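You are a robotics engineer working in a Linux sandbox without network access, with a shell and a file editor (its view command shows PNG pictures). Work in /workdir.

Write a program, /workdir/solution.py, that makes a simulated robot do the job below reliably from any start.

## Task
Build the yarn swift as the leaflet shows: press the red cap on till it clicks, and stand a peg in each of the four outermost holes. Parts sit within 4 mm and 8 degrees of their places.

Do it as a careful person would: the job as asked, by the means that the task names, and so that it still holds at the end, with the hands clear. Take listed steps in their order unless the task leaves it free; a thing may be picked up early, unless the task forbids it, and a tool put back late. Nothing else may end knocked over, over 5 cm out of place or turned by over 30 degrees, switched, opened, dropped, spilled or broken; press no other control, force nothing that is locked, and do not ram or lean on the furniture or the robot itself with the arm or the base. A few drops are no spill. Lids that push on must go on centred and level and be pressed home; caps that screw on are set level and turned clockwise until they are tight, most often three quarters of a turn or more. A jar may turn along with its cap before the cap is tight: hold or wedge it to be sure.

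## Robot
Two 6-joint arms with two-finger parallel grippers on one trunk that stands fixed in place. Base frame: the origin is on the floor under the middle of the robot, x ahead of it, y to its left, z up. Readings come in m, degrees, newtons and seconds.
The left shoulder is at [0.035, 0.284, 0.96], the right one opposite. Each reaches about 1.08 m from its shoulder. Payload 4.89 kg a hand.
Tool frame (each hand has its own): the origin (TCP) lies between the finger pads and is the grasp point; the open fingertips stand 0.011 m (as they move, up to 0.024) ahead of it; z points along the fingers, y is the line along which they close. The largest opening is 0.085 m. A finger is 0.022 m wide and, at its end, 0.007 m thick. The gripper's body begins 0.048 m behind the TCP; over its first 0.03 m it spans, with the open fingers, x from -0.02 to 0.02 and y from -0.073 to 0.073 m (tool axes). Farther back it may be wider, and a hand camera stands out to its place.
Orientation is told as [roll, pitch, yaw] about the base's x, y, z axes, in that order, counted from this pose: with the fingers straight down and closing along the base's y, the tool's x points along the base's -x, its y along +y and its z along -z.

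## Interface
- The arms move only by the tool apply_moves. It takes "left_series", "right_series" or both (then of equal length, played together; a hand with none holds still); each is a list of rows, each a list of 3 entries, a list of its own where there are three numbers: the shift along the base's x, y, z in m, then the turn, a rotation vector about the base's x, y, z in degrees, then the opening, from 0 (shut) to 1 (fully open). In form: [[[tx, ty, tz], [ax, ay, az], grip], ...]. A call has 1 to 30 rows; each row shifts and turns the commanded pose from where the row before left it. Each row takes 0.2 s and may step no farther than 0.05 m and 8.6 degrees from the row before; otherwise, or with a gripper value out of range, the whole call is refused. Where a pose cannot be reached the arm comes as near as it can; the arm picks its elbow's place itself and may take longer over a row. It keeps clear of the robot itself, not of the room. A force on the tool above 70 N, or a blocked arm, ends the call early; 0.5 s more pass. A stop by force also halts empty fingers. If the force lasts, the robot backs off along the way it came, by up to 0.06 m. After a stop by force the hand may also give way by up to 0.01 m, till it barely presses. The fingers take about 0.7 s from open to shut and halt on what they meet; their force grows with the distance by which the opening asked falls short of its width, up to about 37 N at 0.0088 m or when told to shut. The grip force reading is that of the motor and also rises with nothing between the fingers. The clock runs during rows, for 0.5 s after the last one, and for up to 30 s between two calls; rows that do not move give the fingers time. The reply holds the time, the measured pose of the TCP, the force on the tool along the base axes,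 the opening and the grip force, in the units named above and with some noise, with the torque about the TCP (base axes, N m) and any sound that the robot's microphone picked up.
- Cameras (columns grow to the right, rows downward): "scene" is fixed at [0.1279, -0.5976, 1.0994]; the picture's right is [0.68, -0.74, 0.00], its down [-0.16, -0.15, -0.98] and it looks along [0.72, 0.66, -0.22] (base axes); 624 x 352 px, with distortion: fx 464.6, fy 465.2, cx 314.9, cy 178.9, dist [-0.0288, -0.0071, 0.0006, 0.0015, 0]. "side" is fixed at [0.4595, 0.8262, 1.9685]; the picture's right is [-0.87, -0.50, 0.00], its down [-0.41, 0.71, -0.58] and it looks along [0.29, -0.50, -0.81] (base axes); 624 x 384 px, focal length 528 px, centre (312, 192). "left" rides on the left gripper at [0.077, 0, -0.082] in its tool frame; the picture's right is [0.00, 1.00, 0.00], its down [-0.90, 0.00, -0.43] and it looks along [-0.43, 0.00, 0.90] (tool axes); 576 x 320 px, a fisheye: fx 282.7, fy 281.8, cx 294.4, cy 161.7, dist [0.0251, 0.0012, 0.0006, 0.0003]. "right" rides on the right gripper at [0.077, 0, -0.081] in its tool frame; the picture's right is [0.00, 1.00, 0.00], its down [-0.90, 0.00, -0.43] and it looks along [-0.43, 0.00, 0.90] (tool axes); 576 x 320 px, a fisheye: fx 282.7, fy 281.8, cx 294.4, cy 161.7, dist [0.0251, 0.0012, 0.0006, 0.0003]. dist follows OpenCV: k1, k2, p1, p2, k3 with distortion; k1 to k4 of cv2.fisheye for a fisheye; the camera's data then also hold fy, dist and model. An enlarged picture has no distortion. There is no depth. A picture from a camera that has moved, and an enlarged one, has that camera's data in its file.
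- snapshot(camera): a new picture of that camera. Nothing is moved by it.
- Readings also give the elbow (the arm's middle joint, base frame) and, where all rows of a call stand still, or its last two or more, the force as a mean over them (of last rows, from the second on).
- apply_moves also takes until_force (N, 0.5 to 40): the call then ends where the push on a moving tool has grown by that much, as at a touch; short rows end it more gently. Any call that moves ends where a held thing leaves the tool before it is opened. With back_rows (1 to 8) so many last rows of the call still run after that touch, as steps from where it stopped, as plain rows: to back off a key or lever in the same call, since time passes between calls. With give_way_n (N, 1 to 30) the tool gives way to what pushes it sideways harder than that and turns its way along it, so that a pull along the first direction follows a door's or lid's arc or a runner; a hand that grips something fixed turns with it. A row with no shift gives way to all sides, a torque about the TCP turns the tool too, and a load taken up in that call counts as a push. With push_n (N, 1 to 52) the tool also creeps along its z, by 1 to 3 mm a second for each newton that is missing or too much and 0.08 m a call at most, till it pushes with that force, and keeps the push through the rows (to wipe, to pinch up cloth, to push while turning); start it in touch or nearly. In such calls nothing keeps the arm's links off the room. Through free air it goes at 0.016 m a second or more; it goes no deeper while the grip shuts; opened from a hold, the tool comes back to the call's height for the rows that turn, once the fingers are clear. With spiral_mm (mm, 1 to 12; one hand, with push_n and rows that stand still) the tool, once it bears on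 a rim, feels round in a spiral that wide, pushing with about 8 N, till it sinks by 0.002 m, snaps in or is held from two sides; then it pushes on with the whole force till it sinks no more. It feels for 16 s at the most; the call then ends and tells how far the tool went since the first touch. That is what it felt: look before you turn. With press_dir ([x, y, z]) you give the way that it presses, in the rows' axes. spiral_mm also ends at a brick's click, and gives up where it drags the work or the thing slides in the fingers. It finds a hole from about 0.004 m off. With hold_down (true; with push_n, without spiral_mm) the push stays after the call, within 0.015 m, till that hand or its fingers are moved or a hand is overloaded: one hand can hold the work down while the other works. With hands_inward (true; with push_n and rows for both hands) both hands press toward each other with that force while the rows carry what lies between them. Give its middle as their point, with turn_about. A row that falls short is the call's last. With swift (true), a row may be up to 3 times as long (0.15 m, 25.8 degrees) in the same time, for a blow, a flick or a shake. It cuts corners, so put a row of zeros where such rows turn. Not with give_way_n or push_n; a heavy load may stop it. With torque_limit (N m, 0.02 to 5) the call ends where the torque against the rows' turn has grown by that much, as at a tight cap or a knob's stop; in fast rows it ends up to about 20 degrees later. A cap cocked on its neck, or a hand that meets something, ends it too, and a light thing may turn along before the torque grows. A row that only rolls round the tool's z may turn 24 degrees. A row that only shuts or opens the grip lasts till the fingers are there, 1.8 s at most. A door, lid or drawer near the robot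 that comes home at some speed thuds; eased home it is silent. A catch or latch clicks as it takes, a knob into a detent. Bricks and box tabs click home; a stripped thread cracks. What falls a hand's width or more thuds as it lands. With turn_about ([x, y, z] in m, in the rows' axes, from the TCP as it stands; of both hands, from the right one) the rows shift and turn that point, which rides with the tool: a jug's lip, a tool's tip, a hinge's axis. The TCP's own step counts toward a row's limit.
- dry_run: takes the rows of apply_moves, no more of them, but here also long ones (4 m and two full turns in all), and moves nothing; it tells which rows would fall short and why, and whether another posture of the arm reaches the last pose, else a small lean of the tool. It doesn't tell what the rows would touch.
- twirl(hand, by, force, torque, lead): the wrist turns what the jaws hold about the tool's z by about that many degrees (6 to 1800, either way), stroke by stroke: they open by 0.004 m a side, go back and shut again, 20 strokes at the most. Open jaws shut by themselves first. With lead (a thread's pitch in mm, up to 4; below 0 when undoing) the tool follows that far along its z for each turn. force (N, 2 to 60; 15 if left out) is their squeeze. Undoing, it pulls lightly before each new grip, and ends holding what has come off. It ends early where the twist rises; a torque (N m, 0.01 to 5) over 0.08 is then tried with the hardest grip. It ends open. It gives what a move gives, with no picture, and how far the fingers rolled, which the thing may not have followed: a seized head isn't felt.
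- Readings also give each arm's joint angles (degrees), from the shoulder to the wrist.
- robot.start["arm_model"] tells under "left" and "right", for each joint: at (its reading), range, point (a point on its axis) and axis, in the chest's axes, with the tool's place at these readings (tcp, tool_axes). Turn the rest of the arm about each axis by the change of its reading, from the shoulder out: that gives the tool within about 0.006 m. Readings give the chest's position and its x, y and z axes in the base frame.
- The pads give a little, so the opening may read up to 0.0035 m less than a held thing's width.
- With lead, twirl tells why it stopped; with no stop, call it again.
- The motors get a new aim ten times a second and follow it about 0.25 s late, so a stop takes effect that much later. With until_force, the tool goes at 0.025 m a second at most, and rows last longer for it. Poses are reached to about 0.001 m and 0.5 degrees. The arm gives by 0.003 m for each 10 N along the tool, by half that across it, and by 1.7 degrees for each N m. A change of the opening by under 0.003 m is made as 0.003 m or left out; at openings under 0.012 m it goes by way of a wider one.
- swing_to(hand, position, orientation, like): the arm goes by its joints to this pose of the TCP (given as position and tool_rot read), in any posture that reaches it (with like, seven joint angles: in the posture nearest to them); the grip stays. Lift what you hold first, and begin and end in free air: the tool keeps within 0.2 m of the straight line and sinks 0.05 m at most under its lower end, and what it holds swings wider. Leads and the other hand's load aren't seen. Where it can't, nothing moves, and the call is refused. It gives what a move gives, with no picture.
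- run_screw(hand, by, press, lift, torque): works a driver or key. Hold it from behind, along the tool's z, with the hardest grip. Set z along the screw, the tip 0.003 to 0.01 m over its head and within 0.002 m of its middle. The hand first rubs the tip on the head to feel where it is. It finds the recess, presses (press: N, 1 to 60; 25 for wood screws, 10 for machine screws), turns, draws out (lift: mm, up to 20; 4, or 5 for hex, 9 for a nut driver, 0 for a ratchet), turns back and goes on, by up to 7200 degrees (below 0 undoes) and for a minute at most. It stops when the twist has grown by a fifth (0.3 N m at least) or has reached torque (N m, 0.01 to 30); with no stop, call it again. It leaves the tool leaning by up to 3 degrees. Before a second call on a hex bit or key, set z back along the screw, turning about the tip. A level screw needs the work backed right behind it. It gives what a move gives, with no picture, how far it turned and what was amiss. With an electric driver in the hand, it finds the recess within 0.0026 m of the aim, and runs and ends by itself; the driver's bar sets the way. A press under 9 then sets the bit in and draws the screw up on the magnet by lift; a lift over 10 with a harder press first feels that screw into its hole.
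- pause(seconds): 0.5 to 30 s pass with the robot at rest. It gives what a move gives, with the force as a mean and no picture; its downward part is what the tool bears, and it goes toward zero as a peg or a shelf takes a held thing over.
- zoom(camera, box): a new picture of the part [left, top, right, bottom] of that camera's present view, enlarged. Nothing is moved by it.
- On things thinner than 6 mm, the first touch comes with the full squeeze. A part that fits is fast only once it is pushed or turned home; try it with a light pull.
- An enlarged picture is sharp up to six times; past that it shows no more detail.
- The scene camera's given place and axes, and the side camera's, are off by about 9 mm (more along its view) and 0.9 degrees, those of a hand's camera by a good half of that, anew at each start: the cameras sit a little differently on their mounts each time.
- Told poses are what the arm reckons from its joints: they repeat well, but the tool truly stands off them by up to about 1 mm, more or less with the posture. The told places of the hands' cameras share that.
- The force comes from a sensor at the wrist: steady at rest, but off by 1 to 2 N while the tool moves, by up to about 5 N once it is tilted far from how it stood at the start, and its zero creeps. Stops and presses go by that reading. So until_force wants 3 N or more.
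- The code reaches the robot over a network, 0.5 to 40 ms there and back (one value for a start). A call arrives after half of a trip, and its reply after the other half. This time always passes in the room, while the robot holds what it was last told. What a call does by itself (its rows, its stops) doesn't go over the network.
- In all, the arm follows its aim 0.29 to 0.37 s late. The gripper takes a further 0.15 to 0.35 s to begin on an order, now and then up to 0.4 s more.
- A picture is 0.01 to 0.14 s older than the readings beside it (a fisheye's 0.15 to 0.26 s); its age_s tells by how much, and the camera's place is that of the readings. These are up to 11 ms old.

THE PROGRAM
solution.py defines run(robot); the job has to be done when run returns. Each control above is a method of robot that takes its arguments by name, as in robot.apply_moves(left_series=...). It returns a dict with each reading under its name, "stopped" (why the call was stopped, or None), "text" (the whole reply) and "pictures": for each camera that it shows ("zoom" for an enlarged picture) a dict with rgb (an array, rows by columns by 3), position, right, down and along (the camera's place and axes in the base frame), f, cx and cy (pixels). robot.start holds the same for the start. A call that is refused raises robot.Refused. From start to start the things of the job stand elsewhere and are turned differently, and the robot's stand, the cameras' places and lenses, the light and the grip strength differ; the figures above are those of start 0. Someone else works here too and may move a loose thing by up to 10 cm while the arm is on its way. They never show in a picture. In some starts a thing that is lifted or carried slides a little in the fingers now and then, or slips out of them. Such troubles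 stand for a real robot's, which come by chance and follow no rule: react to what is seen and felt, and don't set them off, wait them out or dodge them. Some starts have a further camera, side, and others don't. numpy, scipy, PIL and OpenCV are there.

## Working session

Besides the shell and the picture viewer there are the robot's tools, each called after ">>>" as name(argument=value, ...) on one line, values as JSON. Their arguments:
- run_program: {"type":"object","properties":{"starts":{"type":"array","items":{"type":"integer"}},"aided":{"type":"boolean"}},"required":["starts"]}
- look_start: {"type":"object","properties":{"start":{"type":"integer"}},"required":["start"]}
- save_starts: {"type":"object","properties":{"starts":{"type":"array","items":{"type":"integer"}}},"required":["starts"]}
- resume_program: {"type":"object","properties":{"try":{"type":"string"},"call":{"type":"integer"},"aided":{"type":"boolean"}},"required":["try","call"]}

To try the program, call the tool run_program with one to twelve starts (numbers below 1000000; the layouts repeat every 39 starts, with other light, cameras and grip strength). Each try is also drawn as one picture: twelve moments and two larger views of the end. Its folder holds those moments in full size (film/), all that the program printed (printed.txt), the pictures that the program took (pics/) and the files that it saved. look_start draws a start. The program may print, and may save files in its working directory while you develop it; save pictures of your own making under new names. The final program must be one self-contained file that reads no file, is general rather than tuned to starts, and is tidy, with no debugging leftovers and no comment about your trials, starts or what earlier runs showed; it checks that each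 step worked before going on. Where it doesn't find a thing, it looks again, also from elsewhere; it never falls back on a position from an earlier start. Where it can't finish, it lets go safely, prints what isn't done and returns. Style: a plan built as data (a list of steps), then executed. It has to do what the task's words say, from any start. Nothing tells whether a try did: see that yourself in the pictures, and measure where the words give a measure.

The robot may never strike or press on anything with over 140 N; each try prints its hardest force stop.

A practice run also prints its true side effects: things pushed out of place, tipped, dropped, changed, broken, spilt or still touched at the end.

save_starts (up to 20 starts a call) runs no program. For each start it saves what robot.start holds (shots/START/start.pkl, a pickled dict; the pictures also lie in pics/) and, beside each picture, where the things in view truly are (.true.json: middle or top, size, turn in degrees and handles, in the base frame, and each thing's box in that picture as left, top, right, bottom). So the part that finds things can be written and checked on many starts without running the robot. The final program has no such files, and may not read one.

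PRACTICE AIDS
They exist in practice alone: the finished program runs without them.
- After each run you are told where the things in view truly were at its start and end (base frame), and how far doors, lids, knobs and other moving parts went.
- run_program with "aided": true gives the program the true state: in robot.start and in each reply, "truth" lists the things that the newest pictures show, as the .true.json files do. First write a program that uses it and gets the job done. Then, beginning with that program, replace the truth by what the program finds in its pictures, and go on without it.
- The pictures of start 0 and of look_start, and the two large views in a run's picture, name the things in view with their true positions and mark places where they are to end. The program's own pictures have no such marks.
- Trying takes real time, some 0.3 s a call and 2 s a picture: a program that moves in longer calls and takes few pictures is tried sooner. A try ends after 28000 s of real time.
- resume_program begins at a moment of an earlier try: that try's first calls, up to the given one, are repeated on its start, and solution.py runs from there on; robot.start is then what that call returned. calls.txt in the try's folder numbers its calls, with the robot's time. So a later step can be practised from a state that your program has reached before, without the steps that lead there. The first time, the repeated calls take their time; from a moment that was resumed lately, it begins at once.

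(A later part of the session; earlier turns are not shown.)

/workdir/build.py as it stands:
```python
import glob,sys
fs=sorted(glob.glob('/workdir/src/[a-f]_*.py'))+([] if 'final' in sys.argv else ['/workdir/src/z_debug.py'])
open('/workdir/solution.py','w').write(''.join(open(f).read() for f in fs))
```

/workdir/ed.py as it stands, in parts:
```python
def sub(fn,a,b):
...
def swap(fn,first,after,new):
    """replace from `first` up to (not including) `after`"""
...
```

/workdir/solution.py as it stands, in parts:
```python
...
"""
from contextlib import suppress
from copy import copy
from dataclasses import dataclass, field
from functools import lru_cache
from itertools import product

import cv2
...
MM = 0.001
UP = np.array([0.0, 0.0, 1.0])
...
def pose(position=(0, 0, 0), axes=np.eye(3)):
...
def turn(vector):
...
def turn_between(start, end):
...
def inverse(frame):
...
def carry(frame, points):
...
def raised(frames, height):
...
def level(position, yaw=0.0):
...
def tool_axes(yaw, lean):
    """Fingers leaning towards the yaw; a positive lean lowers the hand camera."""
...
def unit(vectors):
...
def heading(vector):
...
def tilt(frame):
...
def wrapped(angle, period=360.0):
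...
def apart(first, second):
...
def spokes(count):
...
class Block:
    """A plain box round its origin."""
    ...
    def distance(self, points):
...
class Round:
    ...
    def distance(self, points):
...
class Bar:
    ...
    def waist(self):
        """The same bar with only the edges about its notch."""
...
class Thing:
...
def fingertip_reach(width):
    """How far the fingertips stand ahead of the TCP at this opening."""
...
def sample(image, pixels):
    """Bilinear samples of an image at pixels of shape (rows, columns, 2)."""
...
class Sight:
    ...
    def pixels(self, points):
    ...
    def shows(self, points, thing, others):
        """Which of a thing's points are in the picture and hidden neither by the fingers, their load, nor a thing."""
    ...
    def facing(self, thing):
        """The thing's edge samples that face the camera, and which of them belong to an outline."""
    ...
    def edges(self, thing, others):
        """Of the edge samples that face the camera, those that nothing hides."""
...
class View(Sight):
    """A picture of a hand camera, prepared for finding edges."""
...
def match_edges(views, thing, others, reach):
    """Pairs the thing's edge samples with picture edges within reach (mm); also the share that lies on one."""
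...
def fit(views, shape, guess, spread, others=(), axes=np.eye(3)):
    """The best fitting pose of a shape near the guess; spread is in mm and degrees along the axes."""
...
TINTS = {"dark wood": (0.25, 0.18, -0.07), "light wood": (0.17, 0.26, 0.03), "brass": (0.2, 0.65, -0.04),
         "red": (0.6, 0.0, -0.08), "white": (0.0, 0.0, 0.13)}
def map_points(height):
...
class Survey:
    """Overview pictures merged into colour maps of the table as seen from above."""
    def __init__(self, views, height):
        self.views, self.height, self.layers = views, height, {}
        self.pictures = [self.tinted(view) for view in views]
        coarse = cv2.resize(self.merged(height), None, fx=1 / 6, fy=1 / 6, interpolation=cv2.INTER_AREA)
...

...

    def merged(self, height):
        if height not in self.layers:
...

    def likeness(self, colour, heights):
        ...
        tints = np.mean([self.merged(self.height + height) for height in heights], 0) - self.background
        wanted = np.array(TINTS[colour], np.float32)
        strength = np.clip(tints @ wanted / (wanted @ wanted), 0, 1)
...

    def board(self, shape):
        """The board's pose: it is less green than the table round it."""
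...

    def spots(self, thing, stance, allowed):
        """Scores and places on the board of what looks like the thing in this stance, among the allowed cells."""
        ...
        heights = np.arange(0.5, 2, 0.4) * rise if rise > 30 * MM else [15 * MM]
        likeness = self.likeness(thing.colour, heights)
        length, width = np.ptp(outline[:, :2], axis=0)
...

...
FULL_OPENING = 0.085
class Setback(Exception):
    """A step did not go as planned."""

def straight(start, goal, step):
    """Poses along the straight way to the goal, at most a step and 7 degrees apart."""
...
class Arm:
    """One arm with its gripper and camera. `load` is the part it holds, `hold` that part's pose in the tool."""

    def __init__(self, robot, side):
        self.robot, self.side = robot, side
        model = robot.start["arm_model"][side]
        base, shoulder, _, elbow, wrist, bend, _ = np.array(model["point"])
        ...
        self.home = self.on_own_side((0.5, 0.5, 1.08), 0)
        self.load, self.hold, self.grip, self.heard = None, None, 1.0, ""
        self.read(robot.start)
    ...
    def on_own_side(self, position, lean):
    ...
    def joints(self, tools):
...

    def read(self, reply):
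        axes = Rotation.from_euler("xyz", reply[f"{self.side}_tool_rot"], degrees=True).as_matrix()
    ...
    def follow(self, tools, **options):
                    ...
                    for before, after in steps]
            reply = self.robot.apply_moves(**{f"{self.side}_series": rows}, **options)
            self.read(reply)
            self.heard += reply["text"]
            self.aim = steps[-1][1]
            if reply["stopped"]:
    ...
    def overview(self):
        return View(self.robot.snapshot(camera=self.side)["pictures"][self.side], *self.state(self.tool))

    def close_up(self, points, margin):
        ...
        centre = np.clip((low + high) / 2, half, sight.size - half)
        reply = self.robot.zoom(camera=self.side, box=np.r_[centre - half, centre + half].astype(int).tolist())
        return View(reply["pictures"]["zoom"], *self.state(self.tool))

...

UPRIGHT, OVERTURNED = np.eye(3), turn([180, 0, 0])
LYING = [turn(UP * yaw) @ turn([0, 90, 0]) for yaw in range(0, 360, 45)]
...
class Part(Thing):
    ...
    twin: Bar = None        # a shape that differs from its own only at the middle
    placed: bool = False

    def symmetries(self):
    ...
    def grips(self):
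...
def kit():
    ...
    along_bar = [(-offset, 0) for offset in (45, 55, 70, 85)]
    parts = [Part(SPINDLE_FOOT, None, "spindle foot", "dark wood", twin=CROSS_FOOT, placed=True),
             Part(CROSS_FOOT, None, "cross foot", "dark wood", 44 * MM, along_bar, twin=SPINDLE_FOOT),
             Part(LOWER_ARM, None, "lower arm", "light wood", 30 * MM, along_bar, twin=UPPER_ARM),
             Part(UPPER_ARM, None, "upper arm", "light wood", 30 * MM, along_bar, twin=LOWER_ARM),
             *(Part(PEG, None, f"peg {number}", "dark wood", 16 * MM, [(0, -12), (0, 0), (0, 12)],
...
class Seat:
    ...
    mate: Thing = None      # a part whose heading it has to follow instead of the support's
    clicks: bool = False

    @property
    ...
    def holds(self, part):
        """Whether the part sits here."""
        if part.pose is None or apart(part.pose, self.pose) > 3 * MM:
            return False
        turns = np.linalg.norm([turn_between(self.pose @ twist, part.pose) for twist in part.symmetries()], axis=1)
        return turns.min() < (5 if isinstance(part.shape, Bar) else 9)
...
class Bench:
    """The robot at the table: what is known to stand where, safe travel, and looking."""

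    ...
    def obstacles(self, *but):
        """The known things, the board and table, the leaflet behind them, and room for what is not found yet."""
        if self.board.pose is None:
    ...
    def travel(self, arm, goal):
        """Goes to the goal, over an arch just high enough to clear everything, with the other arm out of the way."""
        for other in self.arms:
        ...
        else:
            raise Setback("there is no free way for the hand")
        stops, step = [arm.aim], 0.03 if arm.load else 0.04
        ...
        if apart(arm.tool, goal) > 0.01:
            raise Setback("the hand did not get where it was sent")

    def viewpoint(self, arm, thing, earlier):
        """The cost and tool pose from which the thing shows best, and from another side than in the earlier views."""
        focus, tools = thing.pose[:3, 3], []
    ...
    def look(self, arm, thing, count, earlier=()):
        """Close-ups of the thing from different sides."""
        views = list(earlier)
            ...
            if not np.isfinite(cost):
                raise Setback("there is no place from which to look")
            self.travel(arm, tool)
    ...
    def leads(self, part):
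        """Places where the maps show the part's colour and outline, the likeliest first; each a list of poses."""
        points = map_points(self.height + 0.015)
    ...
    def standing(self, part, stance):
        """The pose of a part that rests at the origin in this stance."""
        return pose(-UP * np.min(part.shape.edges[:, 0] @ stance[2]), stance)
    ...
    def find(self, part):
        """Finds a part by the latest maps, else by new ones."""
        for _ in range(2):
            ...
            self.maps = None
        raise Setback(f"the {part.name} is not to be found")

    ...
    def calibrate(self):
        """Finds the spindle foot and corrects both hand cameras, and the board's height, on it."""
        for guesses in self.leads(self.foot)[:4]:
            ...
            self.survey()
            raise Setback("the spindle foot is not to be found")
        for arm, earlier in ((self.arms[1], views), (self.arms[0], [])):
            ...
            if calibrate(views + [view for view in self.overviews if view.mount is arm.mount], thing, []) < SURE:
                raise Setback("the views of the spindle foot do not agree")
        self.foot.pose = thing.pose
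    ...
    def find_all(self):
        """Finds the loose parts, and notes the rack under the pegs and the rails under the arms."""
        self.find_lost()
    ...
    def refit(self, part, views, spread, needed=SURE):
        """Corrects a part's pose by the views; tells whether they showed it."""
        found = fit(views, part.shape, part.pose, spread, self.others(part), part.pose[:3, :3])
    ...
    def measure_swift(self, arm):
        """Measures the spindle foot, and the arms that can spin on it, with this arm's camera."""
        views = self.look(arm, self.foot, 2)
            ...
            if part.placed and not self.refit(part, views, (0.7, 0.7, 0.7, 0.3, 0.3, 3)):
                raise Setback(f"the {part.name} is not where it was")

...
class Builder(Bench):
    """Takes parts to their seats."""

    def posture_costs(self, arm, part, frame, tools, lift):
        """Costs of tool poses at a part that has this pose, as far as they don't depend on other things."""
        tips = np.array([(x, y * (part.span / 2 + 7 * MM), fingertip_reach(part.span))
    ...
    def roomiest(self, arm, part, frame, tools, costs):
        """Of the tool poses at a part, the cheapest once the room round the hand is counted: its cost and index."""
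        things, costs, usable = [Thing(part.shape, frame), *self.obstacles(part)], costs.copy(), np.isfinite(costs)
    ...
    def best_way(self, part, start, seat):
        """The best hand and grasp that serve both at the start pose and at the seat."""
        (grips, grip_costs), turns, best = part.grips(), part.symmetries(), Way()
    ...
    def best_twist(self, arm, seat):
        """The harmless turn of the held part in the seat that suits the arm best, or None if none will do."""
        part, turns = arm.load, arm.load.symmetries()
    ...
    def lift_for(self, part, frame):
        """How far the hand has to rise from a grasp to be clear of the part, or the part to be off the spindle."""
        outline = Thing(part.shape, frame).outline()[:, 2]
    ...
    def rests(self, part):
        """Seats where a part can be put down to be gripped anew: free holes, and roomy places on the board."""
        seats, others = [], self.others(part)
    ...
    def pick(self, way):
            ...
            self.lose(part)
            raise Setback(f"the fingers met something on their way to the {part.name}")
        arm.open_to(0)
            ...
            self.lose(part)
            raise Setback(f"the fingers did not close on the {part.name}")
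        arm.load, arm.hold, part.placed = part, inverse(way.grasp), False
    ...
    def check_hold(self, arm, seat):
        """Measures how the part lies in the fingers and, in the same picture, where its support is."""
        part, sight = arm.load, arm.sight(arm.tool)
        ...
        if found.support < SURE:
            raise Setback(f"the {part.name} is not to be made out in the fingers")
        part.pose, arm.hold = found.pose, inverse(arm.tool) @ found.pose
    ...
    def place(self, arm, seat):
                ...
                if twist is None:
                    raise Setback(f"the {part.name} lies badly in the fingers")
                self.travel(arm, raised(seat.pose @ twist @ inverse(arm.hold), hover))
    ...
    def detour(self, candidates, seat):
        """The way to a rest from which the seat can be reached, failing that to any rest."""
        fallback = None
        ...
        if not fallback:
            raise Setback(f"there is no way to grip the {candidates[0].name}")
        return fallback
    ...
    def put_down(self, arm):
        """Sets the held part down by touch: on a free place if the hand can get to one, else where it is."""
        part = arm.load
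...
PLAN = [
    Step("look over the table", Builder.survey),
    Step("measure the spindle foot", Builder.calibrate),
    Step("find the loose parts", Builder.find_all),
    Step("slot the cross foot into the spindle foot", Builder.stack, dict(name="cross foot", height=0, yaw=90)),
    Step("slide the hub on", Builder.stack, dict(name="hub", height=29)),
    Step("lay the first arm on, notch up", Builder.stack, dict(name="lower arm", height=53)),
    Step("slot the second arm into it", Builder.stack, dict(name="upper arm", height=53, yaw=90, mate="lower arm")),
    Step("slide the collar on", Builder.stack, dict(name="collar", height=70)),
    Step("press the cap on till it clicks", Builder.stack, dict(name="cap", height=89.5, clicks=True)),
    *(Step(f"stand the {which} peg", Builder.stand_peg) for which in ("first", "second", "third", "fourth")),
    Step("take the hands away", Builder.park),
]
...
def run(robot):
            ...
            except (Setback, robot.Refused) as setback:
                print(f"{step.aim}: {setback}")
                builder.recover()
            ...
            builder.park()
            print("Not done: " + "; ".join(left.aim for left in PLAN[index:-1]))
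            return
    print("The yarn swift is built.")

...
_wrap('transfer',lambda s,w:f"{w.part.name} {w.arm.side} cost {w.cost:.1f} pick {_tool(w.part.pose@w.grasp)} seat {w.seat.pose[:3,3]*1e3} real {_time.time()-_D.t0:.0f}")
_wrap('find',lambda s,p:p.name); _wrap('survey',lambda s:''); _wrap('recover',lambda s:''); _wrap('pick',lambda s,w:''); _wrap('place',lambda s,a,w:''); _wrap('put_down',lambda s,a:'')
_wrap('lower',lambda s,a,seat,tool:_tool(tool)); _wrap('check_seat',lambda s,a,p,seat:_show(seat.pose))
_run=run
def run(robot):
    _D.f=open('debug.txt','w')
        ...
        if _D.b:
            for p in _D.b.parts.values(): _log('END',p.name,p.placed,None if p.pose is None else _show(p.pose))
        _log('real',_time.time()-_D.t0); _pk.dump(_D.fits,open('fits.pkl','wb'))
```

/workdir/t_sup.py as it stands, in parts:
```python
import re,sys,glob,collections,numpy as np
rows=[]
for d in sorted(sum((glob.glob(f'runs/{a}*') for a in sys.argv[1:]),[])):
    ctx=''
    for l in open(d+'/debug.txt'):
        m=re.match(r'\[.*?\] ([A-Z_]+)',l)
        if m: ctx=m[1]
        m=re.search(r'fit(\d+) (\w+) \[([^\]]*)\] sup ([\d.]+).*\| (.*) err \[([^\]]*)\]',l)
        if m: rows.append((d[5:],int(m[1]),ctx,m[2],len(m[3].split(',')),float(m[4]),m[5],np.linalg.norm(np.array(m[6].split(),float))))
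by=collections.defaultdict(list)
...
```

```bash
cd /workdir && for s in 0 1 2 3 4 5 6 7; do grep -H -E "fit[0-9]+ (SPINDLE_FOOT|LOWER_ARM|UPPER_ARM|CROSS_FOOT) .* sup 0\.[0-6]" runs/011_start$s/debug.txt | awk -F'#' '{split($2,a,"]"); if (a[1]>70) print}' | sed -e 's/  */ /g; s/runs.011_//; s/.debug.txt//' | cut -c1-210; done | head -50; echo; grep -H -E "fit[0-9]+ CAP .* sup 0\.7[6-8]" runs/011_start*/debug.txt | sed -e 's/  */ /g; s/runs.011_//; s/.debug.txt//' | cut -c1-210 | head
```

```text
start0:[ 328.1 #149] fit66 SPINDLE_FOOT [149] sup 0.00 [881.48 95.65 763.69] yaw -43.9 tilt 0.1 d [0. 0. 0.] [0. 0. 0.] | spindle foot err [ 0.48 -0.35 0.69] yaw -44.0 tilt 0 0.0s
start0:[ 370.0 #167] fit73 SPINDLE_FOOT [167] sup 0.62 [881.12 96.46 763.2 ] yaw -43.9 tilt 0.1 d [-0.88 0.59 0.01] [ 0. 0.01 -0.05] | spindle foot err [0.12 0.46 0.2 ] yaw -44.0 tilt 0 0.3s
start1:[ 260.7 #124] fit59 SPINDLE_FOOT [124] sup 0.00 [833.22 43.79 763.46] yaw -45.2 tilt 0.2 d [0. 0. 0.] [0. 0. 0.] | spindle foot err [-0.78 -1.21 0.46] yaw -45.0 tilt 0 0.0s
start1:[ 409.3 #201] fit71 UPPER_ARM [201] sup 0.23 [843.83 275.58 758.9 ] yaw 18.9 tilt 0.1 d [-0.03 7.99 -0. ] [-0.05 -0.01 0.2 ] | swift arm err [55.83 49.58 0.9 ] yaw 19.0 tilt 180 0.2s
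start2:[ 262.9 #124] fit59 SPINDLE_FOOT [124] sup 0.00 [836.07 94.44 763.73] yaw -44.9 tilt 0.2 d [0. 0. 0.] [0. 0. 0.] | spindle foot err [ 1.07 -0.56 0.73] yaw -45.0 tilt 0 0.0s
start2:[ 320.7 #149] fit67 UPPER_ARM [149] sup 0.60 [836.14 94.16 817.11] yaw 45.4 tilt 2.2 d [ 0.27 -0.21 0.04] [ 0.01 0.6 -0.15] | swift arm err [ 1.14 -0.84 1.11] yaw -45.0 tilt 0 0.3s
start2:[ 400.8 #184] fit83 SPINDLE_FOOT [184] sup 0.64 [834.69 95.33 762.71] yaw -45.1 tilt 0.2 d [-0.23 0.51 0.26] [-0.01 -0. 0. ] | spindle foot err [-0.31 0.33 -0.29] yaw -45.0 tilt 0 0.2s
start3:[ 273.6 #125] fit59 SPINDLE_FOOT [125] sup 0.00 [886.57 45.75 762.16] yaw -45.0 tilt 0.0 d [0. 0. 0.] [0. 0. 0.] | spindle foot err [ 1.57 0.75 -0.84] yaw -45.0 tilt 0 0.0s
start4:[ 280.0 #128] fit59 SPINDLE_FOOT [128] sup 0.00 [884.12 44.37 762.16] yaw -44.8 tilt 0.1 d [0. 0. 0.] [0. 0. 0.] | spindle foot err [-0.88 -0.63 -0.84] yaw -45.0 tilt 0 0.0s
start4:[ 355.6 #164] fit74 SPINDLE_FOOT [164] sup 0.69 [883.29 43.94 761.47] yaw -44.9 tilt 0.1 d [-0.76 -0.44 0.05] [ 0. -0.01 0. ] | spindle foot err [-1.71 -1.06 -1.53] yaw -45.0 tilt 0 0.3s
start4:[ 546.4 #253] fit104 UPPER_ARM [253] sup 0.05 [884.9 44.5 814.05] yaw 46.7 tilt 0.2 d [-0. -0.09 0.01] [ 0. -0. -0.01] | swift arm err [-1.1 -0.5 -2.95] yaw -40.0 tilt 2 0.1s
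start4:[ 604.2 #286] fit108 SPINDLE_FOOT [284, 286] sup 0.45 [886.15 46.48 761.54] yaw -44.4 tilt 0.1 d [-0.32 2.58 0.16] [0. 0.01 0.36] | spindle foot err [-0.85 -0.52 -1.46] yaw -45.0 tilt 0 1.3s
start4:[ 618.1 #291] fit109 SPINDLE_FOOT [289, 291] sup 0.46 [886.16 46.36 761.55] yaw -44.4 tilt 0.1 d [-0.23 2.5 0.17] [ 0. -0. 0.35] | spindle foot err [-0.84 -0.64 -1.45] yaw -45.0 tilt 0 1.1s
start5:[ 207.4 #104] fit53 SPINDLE_FOOT [104] sup 0.66 [834.03 44.97 760.72] yaw -44.9 tilt 0.0 d [-0.06 -0.35 -0.09] [0. 0. 0.03] | spindle foot err [-0.97 -0.03 -2.28] yaw -45.0 tilt 0 0.2s
start5:[ 320.1 #159] fit63 SPINDLE_FOOT [159] sup 0.00 [832.06 43.17 760.82] yaw -44.5 tilt 0.0 d [0. 0. 0.] [0. 0. 0.] | spindle foot err [-0.94 0.17 -2.18] yaw -44.0 tilt 0 0.0s
start6:[ 216.7 #105] fit53 SPINDLE_FOOT [105] sup 0.65 [834.11 44.53 763.16] yaw -45.1 tilt 0.1 d [-0.44 0.34 0.02] [-0. -0.01 0.04] | spindle foot err [-0.89 -0.47 0.16] yaw -45.0 tilt 0 0.2s
start6:[ 261.8 #125] fit59 SPINDLE_FOOT [125] sup 0.00 [836.06 45.2 763.89] yaw -44.9 tilt 0.1 d [0. 0. 0.] [0. 0. 0.] | spindle foot err [1.06 0.2 0.89] yaw -45.0 tilt 0 0.0s
start7:[ 216.7 #104] fit53 SPINDLE_FOOT [104] sup 0.64 [835.85 44.44 762.29] yaw -45.0 tilt 0.3 d [-0.11 -0.26 -0.07] [ 0. 0. -0.] | spindle foot err [ 0.85 -0.56 -0.71] yaw -45.0 tilt 0 0.2s
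start7:[ 313.1 #156] fit62 SPINDLE_FOOT [156] sup 0.00 [836.06 44.43 762.01] yaw -45.0 tilt 0.3 d [0. 0. 0.] [0. 0. 0.] | spindle foot err [ 1.06 -0.57 -0.99] yaw -45.0 tilt 0 0.0s
start7:[ 441.9 #212] fit85 SPINDLE_FOOT [212] sup 0.61 [837.18 44.42 762.73] yaw -45.3 tilt 0.3 d [-0.42 0.24 0.1 ] [-0. -0. 0.] | spindle foot err [ 0.18 -0.58 -0.27] yaw -45.0 tilt 0 0.1s

start1:[ 143.9 #72] fit34 CAP [70, 72] sup 0.76 [ 873.67 -342.04 754.69] yaw -0.0 tilt 179.6 d [ 3.67 -0.96 6.3 ] [-0.44 -0.04 0. ] | spindle cap err [-0.33 -0.04 -5.31] yaw -138.0 tilt 0 0.7s
start2:[ 149.6 #73] fit40 CAP [71, 73] sup 0.76 [ 780.04 -407.58 752.41] yaw 46.2 tilt 90.1 d [10.15 7.51 3.21] [-2.33 0.1 0. ] | spindle cap err [-3.96 -2.58 -0.59] yaw 137.0 tilt 90 0.8s
start3:[ 143.6 #72] fit34 CAP [70, 72] sup 0.78 [ 737.79 -375.36 753.8 ] yaw 0.0 tilt 179.9 d [2.79 2.36 6.48] [ 0.03 -0.1 0. ] | spindle cap err [-1.21 0.64 -6.2 ] yaw -108.0 tilt 0 1.0s
start4:[ 148.8 #74] fit34 CAP [72, 74] sup 0.76 [996.75 -93.84 758.42] yaw 0.0 tilt 179.7 d [ 0.75 -0.16 0.63] [-0.27 0.07 -0. ] | spindle cap err [-0.25 1.16 -1.58] yaw -156.0 tilt 0 1.6s
start5:[ 507.5 #248] fit88 CAP [248] sup 0.76 [833.45 43.14 879.02] yaw 16.0 tilt 0.7 d [ 0.5 -0.36 1.1 ] [ 0.03 -0.55 -0.01] | spindle cap err [-0.55 0.14 -1.98] yaw 54.0 tilt 1 0.1s
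start7:[ 137.4 #72] fit34 CAP [70, 72] sup 0.76 [ 907.95 -136.56 755.61] yaw 0.0 tilt 179.8 d [1.95 0.56 4.17] [-0.08 0.17 0. ] | spindle cap err [-0.05 -0.56 -4.39] yaw -143.0 tilt 0 0.8s
```

```bash
cd /workdir && cp -r src src_v11 && cat > tmp/e1.py <<'E'
from ed import *
sub('a','''from contextlib import suppress
from copy import copy
from dataclasses import dataclass, field
from functools import lru_cache
from itertools import product
''','''import re
from collections import Counter
from contextlib import suppress
from copy import copy
from dataclasses import dataclass, field
from functools import lru_cache
from itertools import product
from typing import Callable
''')
# ---- survey: known things are painted out
sub('c','''        self.views, self.height, self.layers = views, height, {}
''','''        self.views, self.height = views, height
''')
swap('c','    def merged(self, height):','        wanted = np.array(TINTS','''    def merged(self, height, known=()):
        """The tints of the cells at this height, from the pictures in which no known thing covers them."""
        points, total, weights = map_points(height), 0, 1e-6
        for view, picture in zip(self.views, self.pictures):
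            picture = picture.copy()
            for thing in known:
                hull = cv2.convexHull(view.pixels(thing.outline()).astype(np.int32))
                cv2.polylines(cv2.fillConvexPoly(picture, hull, 0), [hull], True, 0, 3)
            seen = sample(picture, view.pixels(points))
            weight = (seen[..., 3:] > 0.99) * unit(view.eye - points)[..., 2:] ** 4
            total, weights = total + weight * seen[..., :3], weights + weight
        return (total / weights).astype(np.float32)

    def likeness(self, colour, heights, known):
        """From 0 to 1, how much each cell has this colour at all of these heights over the board."""
        tints = np.mean([self.merged(self.height + height, known) for height in heights], 0) - self.background
''')
sub('c','def spots(self, thing, stance, allowed):','def spots(self, thing, stance, allowed, known):')
sub('c','self.likeness(thing.colour, heights)','self.likeness(thing.colour, heights, known)')
# ---- arm: sounds
sub('d','''    def __init__(self, robot, side):
        self.robot, self.side = robot, side
''','''    def __init__(self, robot, side, sounds):
        self.robot, self.side, self.sounds = robot, side, sounds
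''')
sub('d','self.load, self.hold, self.grip, self.heard = None, None, 1.0, ""','self.load, self.hold, self.grip = None, None, 1.0')
sub('d','''    def read(self, reply):''','''    def listen(self, reply):
        self.sounds += re.findall(r"heard: (.*)", reply["text"])
        return reply

    def read(self, reply):''')
sub('d','''            reply = self.robot.apply_moves(**{f"{self.side}_series": rows}, **options)
            self.read(reply)
            self.heard += reply["text"]
''','''            reply = self.listen(self.robot.apply_moves(**{f"{self.side}_series": rows}, **options))
            self.read(reply)
''')
sub('d','''        return View(self.robot.snapshot(camera=self.side)["pictures"][self.side], *self.state(self.tool))''',
'''        reply = self.listen(self.robot.snapshot(camera=self.side))
        return View(reply["pictures"][self.side], *self.state(self.tool))''')
sub('d','''        reply = self.robot.zoom(camera=self.side, box=np.r_[centre - half, centre + half].astype(int).tolist())
''','''        box = np.r_[centre - half, centre + half].astype(int).tolist()
        reply = self.listen(self.robot.zoom(camera=self.side, box=box))
''')
# ---- kit
sub('e','''    placed: bool = False
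''','''    seat: "Seat" = None     # its place in the swift, once it sits there
''')
sub('e','twin=CROSS_FOOT, placed=True)','twin=CROSS_FOOT)')
sub('e','''    clicks: bool = False
''','')
sub('e','''        if part.pose is None or apart(part.pose, self.pose) > 3 * MM:
            return False
''','''        if part.pose is None or apart(part.pose, self.pose) > 8 * MM or abs(part.pose - self.pose)[2, 3] > 3.5 * MM:
            return False
''')
sub('e','''UPRIGHT, OVERTURNED =''','''# For each part on the spindle: its middle over the spindle foot's (mm), its turn, and the part that it crosses.
STACK = {"cross foot": (0, 90, None), "hub": (29, 0, None), "lower arm": (53, 0, None),
         "upper arm": (53, 90, "lower arm"), "collar": (70, 0, None), "cap": (91, 0, None)}

UPRIGHT, OVERTURNED =''')
E
python3 tmp/e1.py 2>&1 || PYTHONPATH=. python3 tmp/e1.py
cat > src/f_builder.py <<'E'


# ---------------------------------------------------------------- looking

SURE = 0.6          # the share of a part's edges that has to show for it to count as seen
PLAIN = 0.75        # the same where there is only one picture to go by
SURVEY_POSITIONS = ((0.64, 0.08, 1.03), (0.79, 0.22, 1.03), (0.64, 0.38, 1.03))


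class Bench:
    """The robot at the table: what is known to stand where, safe travel, and looking."""

    def __init__(self, robot):
        self.sounds = []
        self.arms = [Arm(robot, side, self.sounds) for side in ("left", "right")]
        self.parts = kit()
        self.foot, self.cap = self.parts["spindle foot"], self.parts["cap"]
        self.rotor = [self.parts["lower arm"], self.parts["upper arm"]]
        self.pegs = [part for part in self.parts.values() if part.shape is PEG]
        self.board, self.fixtures, self.overviews, self.maps = Thing(BOARD), [], [], None
        self.height, self.inspected = USUAL_BOARD_HEIGHT, False

    def known(self, *but):
        """The parts that are known to stand on the board."""
        but += tuple(arm.load for arm in self.arms)
        return [part for part in self.parts.values() if part.pose is not None and part not in but]

    def loose(self, *but):
        return [part for part in self.known(self.foot, *but) if not part.seat]

    def others(self, *but):
        return self.known(*but) + self.fixtures

    def obstacles(self, *but):
        """The known things, the board and table, the leaflet behind them, and room for what is not found yet."""
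        if self.board.pose is None:
            return [Thing(Block(3, 3, 0.22), level(UP * self.height))]
        things = [*self.others(*but), self.board,
                  Thing(Block(3, 3, 0.1), self.board.pose @ level((0, 0, -0.05 - BOARD.height / 2))),
                  Thing(Block(0.2, 3, 3), self.board.pose @ level((BOARD.length / 2 + 0.13, 0, 0)))]
        if any(part.pose is None for part in self.parts.values()):
            things.append(Thing(Block(3, 3, 0.21), level(UP * self.height)))
        return things

    def riders(self, part):
        return [rider for rider in self.known() if rider.seat and (rider.seat.mate or rider.seat.support) is part]

    def put(self, part, frame):
        """Notes a part's pose; what is built on it goes along."""
        for rider in self.riders(part):
            self.put(rider, frame @ inverse(part.pose) @ rider.pose)
        part.pose = frame

    def lose(self, part):
        for rider in self.riders(part):
            self.lose(rider)
        part.pose, part.seat, self.maps = None, None, None

    def travel(self, arm, goal):
        """Goes to the goal, over an arch just high enough to clear everything, with the other arm out of the way."""
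        for other in self.arms:
            if other is not arm and goal is not arm.home and apart(other.tool, other.home) > 0.02:
                self.travel(other, other.home)
        heights = np.arange(min(arm.aim[2, 3], goal[2, 3]), 1.2, 0.015)
        for room, height, direct in product((0.028, 0.012), heights, (True, False)):
            path = arm.route(goal, height, direct)
            if direct and not np.all(np.isfinite(arm.strain(path))):
                continue
            gaps = arm.gaps(path, self.obstacles()).min(1)
            near_ends = [gaps[end] + 0.3 * np.linalg.norm((path - path[end])[:, :2, 3], axis=1) for end in (0, -1)]
            if np.all(gaps > np.minimum(np.minimum(*near_ends), room) - 3 * MM):
                break
        else:
            raise Setback("there is no free way for the hand")
        stops, step = [arm.aim], 0.03 if arm.load else 0.04
        for before, after in zip(path, path[1:]):
            if len(straight(stops[-1], after, step)) > 1:
                stops += straight(stops[-1], before, step)
        arm.follow([*stops[1:], *straight(stops[-1], goal, step), goal, goal])
        if apart(arm.tool, goal) > 0.01:
            raise Setback("the hand did not get where it was sent")

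    def viewpoint(self, arm, thing, earlier):
        """The cost and tool pose from which the thing shows best, and from another side than in the earlier views."""
        focus, tools = thing.pose[:3, 3], []
        for yaw, lean, aside in product(range(-100, 101, 20), (0, 12, 24, 36), (-0.1, 0, 0.1) if arm.load else (0,)):
            axes = tool_axes(yaw, lean)
            tools.append(pose(focus - axes @ carry(arm.camera, (aside, 0, 0.24 + thing.shape.length / 4)), axes))
        tools = np.array(tools)
        costs = arm.strain(tools) + 0.3 * np.abs(arm.joints(tools) - arm.joints(arm.tool)).sum(1)
        costs[arm.gaps(tools, self.obstacles()).min(1) < 0.018] = np.inf
        for index in np.flatnonzero(np.isfinite(costs)):
            sight = arm.sight(tools[index])
            points = carry(thing.pose, sight.facing(thing)[0][:, 0])
            costs[index] += 6 * np.mean(~sight.shows(points[::1 + len(points) // 40], thing, self.others(thing)))
            for view in earlier:
                likeness = unit(view.eye - focus) @ unit(sight.eye - focus)
                costs[index] += 14 * max(0, likeness - 0.7)
        return costs.min(), tools[costs.argmin()]

    def look(self, arm, thing, count, earlier=()):
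        """Close-ups of the thing from different sides."""
        views = list(earlier)
        for _ in range(count):
            cost, tool = self.viewpoint(arm, thing, views)
            if not np.isfinite(cost):
                raise Setback("there is no place from which to look")
            self.travel(arm, tool)
            views.append(arm.close_up(thing.outline(), 0.018))
        return views

    def nearest_arm(self, thing):
        return min(self.arms, key=lambda arm: apart(arm.base, thing.pose))

    def survey(self):
        self.overviews = []
        for arm in sorted(self.arms, key=lambda arm: -apart(arm.tool, arm.home)):
            for position in SURVEY_POSITIONS:
                self.travel(arm, arm.on_own_side(position, 5))
                arm.open_to(FULL_OPENING)
                self.overviews.append(arm.overview())
        self.maps = Survey(self.overviews, self.height)
        if self.board.pose is None:
            self.board.pose = self.maps.board(BOARD)

    def leads(self, part):
        """Places where the maps show the part's colour and outline, the likeliest first; each a list of poses."""
        if not self.maps:
            self.survey()
        beyond = self.board.distance(map_points(self.height + 0.015))
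        weights = np.select([beyond < 0.03, beyond < 0.07], [1, 0.5], 0)
        spots = [(*spot, group) for group in part.stances for spot in self.maps.spots(part, group[0], weights, self.known())]
        leads = [[spot @ self.standing(part, stance) for stance in group]
                 for _, spot, group in sorted(spots, key=lambda spot: -spot[0])[:4]]
        return [guesses + self.propped(part, guesses[0]) for guesses in leads]

    def standing(self, part, stance):
        """The pose of a part that rests at the origin in this stance."""
        return pose(-UP * np.min(part.shape.edges[:, 0] @ stance[2]), stance)

    def propped(self, part, frame):
        """If a bar at this place would lie on other things: a list with its raised and pitched pose."""
        offsets, levels = np.linspace(-0.5, 0.5, 41) * part.shape.length, np.arange(0, 0.08, 2 * MM)
        columns = frame[:3, 3] + offsets[:, None, None] * frame[:3, 0] + (levels - part.shape.height / 2)[:, None] * UP
        filled = np.any([thing.distance(columns) < 0 for thing in (self.board, *self.others(part))], 0)
        pitches = np.arange(-25, 25.1, 0.5)
        lifts = ((filled * levels).max(1) + np.tan(np.radians(pitches))[:, None] * offsets).max(1)
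        if not isinstance(part.shape, Bar) or lifts.min() < 4 * MM:
            return []
        return [raised(frame, lifts.min()) @ pose(0, turn([0, pitches[lifts.argmin()], 0]))]

    def locate(self, part, guesses, views):
        """The pose near one of the guesses in which the views show the part's shape, if there is one."""
        spread = (9, 6, 5, 1.5, 1.5, 2.5) if isinstance(part.shape, Bar) else (7, 7, 7, 9, 9, 0.1)
        best = max((fit(views, part.shape, guess, spread, self.others(part), guess[:3, :3]) for guess in guesses),
                   key=lambda candidate: candidate.support)
        taken = any(other.shape is part.shape and apart(other.pose, best.pose) < 0.012 for other in self.known(part))
        return best.pose if best.support > SURE and not taken else None

    def recognise(self, part, guesses, views):
        """Like locate, but tells a bar from its twin, and gives a round part a level y axis."""
        frame = self.locate(part, guesses, views)
        if frame is None:
            return None
        if part.twin:
            own, twin = (match_edges(views, Thing(shape.waist(), frame), self.others(part), 0.4)[1]
                         for shape in (part.shape, part.twin))
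            return frame if own > twin else None
        axis = frame[:3, 2]
        across = unit(np.cross(axis, (1, 0, 0) if abs(axis[2]) > 0.7 else UP))
        return pose(frame[:3, 3], np.stack([np.cross(across, axis), across, axis], 1))

    def follow_up(self, part, guesses):
        """Looks closely at a place where this part, or another missing one of its kind, may be."""
        thing = Thing(part.shape, guesses[0])
        with suppress(OutOfSight):
            views = self.look(self.nearest_arm(thing), thing, 2)
            for candidate in self.parts.values():
                if candidate.pose is None and (candidate.colour, candidate.span) == (part.colour, part.span):
                    candidate.pose = self.recognise(candidate, guesses, views)
                    if candidate.pose is not None:
                        return

    def find(self, part):
        """Finds a part by the latest maps, else by new ones."""
        for _ in range(2):
            for guesses in self.leads(part):
                self.follow_up(part, guesses)
                if part.pose is not None:
                    return
            self.maps = None
        raise Setback(f"the {part.name} is not to be found")

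    def find_lost(self):
        for part in self.parts.values():
            if part.pose is None:
                self.find(part)

    def calibrate(self):
        """Finds the spindle foot and corrects both hand cameras, and the board's height, on it."""
        for guesses in self.leads(self.foot):
            thing = Thing(self.foot.shape, guesses[0])
            views = self.look(self.arms[1], thing, 1)
            thing.pose = self.recognise(self.foot, guesses, views)
            if thing.pose is not None:
                break
        else:
            self.maps = None
            raise Setback("the spindle foot is not to be found")
        for arm, earlier in ((self.arms[1], views), (self.arms[0], [])):
            views = self.look(arm, thing, 4 - len(earlier), earlier)
            if calibrate(views + [view for view in self.overviews if view.mount is arm.mount], thing, []) < SURE:
                raise Setback("the views of the spindle foot do not agree")
        self.foot.pose = thing.pose
        self.height = thing.pose[2, 3] - self.foot.shape.height / 2
        self.maps = Survey(self.overviews, self.height)
        self.board.pose = self.maps.board(BOARD)

    def find_all(self):
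        """Finds the loose parts, and notes the rack under the pegs and the rails under the arms."""
        self.find_lost()
        self.fixtures = [Thing(Block(0.032, 0.05, 0.018), pose((*peg.pose[:2, 3], self.height + 0.009), self.board.pose[:3, :3]))
                         for peg in self.pegs if tilt(peg.pose) < 10]
        self.fixtures += [Thing(Block(0.26, 0.08, 0.01), raised(part.pose, -0.0145)) for part in self.rotor]

    def refit(self, part, views, spread, needed=SURE):
        """Corrects a part's pose by the views; tells whether they showed it."""
        found = fit(views, part.shape, part.pose, spread, self.others(part), part.pose[:3, :3])
        if found.support > needed:
            self.put(part, found.pose)
        return found.support > needed

    def confirm(self, arm, part, *guesses):
        """Measures a part from where the hand is, and from two other sides if that leaves doubt."""
        spread = (3, 3, 1.2, 0.5, 0.5, 1.5) if isinstance(part.shape, Bar) else (2, 2, 1.2, 1.5, 1.5, 0.1)
        if self.refit(part, [arm.close_up(part.outline(), 0.012)], spread, PLAIN):
            return
        frame = self.locate(part, [part.pose, *guesses], self.look(arm, part, 2))
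        if frame is None:
            self.lose(part)
            raise Setback(f"the {part.name} is not where it was")
        self.put(part, frame)

    def measure_swift(self, arm):
        """Measures the spindle foot, and the arms that can spin on it, with this arm's camera."""
        views = self.look(arm, self.foot, 2)
        for shift, swing, spin in ((4, 2, 3), (15, 6, 20), (4, 2, 3)):
            seen = [self.refit(self.foot, views, (shift, shift, 1, 0.15, 0.15, swing))]
            seen += [self.refit(part, views, (shift / 5, shift / 5, 0.7, 0.3, 0.3, spin)) for part in self.rotor if part.seat]
            if all(seen) and shift < 10:
                return
        if not self.parts["hub"].seat:
            self.lose(self.foot)
        raise Setback("the swift is not where it was")


# ---------------------------------------------------------------- handling

HOVER = 15 * MM     # how far a held part stays over its seat's entry while it is looked at
SPARE = 14 * MM     # how much wider than a part the fingers open
NEARLY = 5 * MM     # from this height over its seat a part drops home by itself
FEATHER, TOUCH, NUDGE, PRESSES = 3.5, 5, 8, (18, 27, 36)     # newtons


class Builder(Bench):
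    """Takes parts to their seats."""

    def posture_costs(self, arm, part, frame, tools, lift):
        """Costs of tool poses at a part that has this pose, as far as they don't depend on other things."""
        tips = np.array([(x, y * (part.span / 2 + 7 * MM), fingertip_reach(part.span))
                         for x in (-0.011, 0.011) for y in (-1, 1)])
        lowest = (tools[..., 2, :3] @ tips.T).min(-1) + tools[..., 2, 3]
        lean = np.degrees(np.arccos(np.clip(-tools[..., 2, 2], -1, 1)))
        usable = (lean < 61) & (np.abs(tools[..., 2, 1]) < 0.45)
        usable &= lowest > Thing(part.shape, frame).outline()[:, 2].min() + 2.5 * MM
        costs = np.full(lean.shape, np.inf)
        costs[usable] = (np.maximum(arm.strain(tools[usable]), arm.strain(raised(tools[usable], lift)))
                         + (lean[usable] / 45) ** 2 + (arm.joints(tools[usable])[:, 5] / 2) ** 2)
        return costs

    def roomiest(self, arm, part, frame, tools, costs):
        """Of the tool poses at a part, the cheapest once the room round the hand is counted: its cost and index."""
        things, costs, usable = [Thing(part.shape, frame), *self.obstacles(part)], costs.copy(), np.isfinite(costs)
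        gaps = arm.gaps(tools[usable], things, part.span + SPARE) / MM
        costs[usable] += np.where(gaps.min(1) > 2.5, np.sum((np.maximum(9 - gaps[:, 1:], 0) / 6) ** 2, 1), np.inf)
        for index in np.argsort(costs)[:np.isfinite(costs).sum()]:
            way_up = np.array([raised(tools[index], height) for height in np.arange(0.015, 0.08, 0.015)])
            if arm.gaps(way_up, things, part.span + SPARE).min() > 2.5 * MM:
                return costs[index], index
        return np.inf, 0

    def best_way(self, part, start, seat):
        """The best hand and grasp that serve both at the start pose and at the seat."""
        (grips, grip_costs), turns, best = part.grips(), part.symmetries(), Way()
        ends = [(frame, frame @ turns @ grips[:, None], self.lift_for(part, frame)) for frame in (start, seat.pose)]
        for arm in self.arms:
            costs = [self.posture_costs(arm, part, *end) for end in ends]
            bounds = grip_costs + sum(cost.min(1) for cost in costs)
            for index in np.argsort(bounds):
                if bounds[index] >= best.cost - 1:
                    break
                (taking, first), (leaving, _) = (self.roomiest(arm, part, frame, tools[index], cost[index])
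                                                 for (frame, tools, _), cost in zip(ends, costs))
                if grip_costs[index] + taking + leaving < best.cost:
                    best = Way(grip_costs[index] + taking + leaving, arm, part, seat, turns[first] @ grips[index])
        return best

    def best_twist(self, arm, seat):
        """The harmless turn of the held part in the seat that suits the arm best, or None if none will do."""
        part, turns = arm.load, arm.load.symmetries()
        tools = seat.pose @ turns @ inverse(arm.hold)
        costs = self.posture_costs(arm, part, seat.pose, tools, self.lift_for(part, seat.pose))
        cost, index = self.roomiest(arm, part, seat.pose, tools, costs)
        return turns[index] if np.isfinite(cost) else None

    def lift_for(self, part, frame):
        """How far the hand has to rise from a grasp to be clear of the part, or the part to be off the spindle."""
        outline = Thing(part.shape, frame).outline()[:, 2]
        if self.foot.pose is not None and np.linalg.norm((frame - self.foot.pose)[:2, 3]) < 0.01:
            return max(self.foot.pose[2, 3] + SPINDLE.height - outline.min() + HOVER, 0.05)
        return max(outline.max() - frame[2, 3] + 0.03, 0.05)

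    def free_holes(self):
        """The outermost holes without a peg, the farthest first."""
        holes = [Seat(bar, level((end * OUTER_HOLE, 0, (bar.shape.height + PEG.height) / 2 - TENON)), TENON)
                 for bar in self.rotor if bar.seat for end in (1, -1)]
        holes = [hole for hole in holes if all(apart(hole.pose, peg.seat.pose) > 0.02 for peg in self.pegs if peg.seat)]
        return sorted(holes, key=lambda hole: -hole.pose[0, 3] - 0.5 * hole.pose[1, 3])

    def rests(self, part):
        """Seats where a part can be put down to be gripped anew: free holes, and roomy places on the board."""
        seats, others = [], self.others(part)
        if isinstance(part.shape, Bar):
            stances = [turn(UP * yaw) for yaw in (0, 90)]
        elif part.shape is PEG:
            stances = LYING[::2]
            seats = [hole for hole in self.free_holes() if all(apart(hole.pose, o.pose) > 0.02 for o in others)]
        else:
            stances = [UPRIGHT, *LYING[::2]]
        if self.foot.pose is not None:
            others += [Thing(Block(0.34, 0.05, 0.3), self.foot.pose @ level(0, yaw)) for yaw in (0, 90)]
        places = [(x, y, BOARD.height / 2) for x in np.arange(-0.15, 0.1, 0.025) for y in np.arange(-0.4, 0.41, 0.025)]
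        for stance in stances:
            frames = np.array([level(place) @ self.standing(part, stance) for place in places])
            points = np.array([carry(frame, part.shape.edges[::20, 0]) for frame in frames])
            on_board = np.all(np.abs(points[..., :2]) < np.array([BOARD.length, BOARD.width]) / 2, (1, 2))
            room = np.min([thing.distance(carry(self.board.pose, points)).min(1) for thing in others], 0)
            merit = np.where(on_board & (room > 0.012), np.minimum(room, 0.08), -np.inf)
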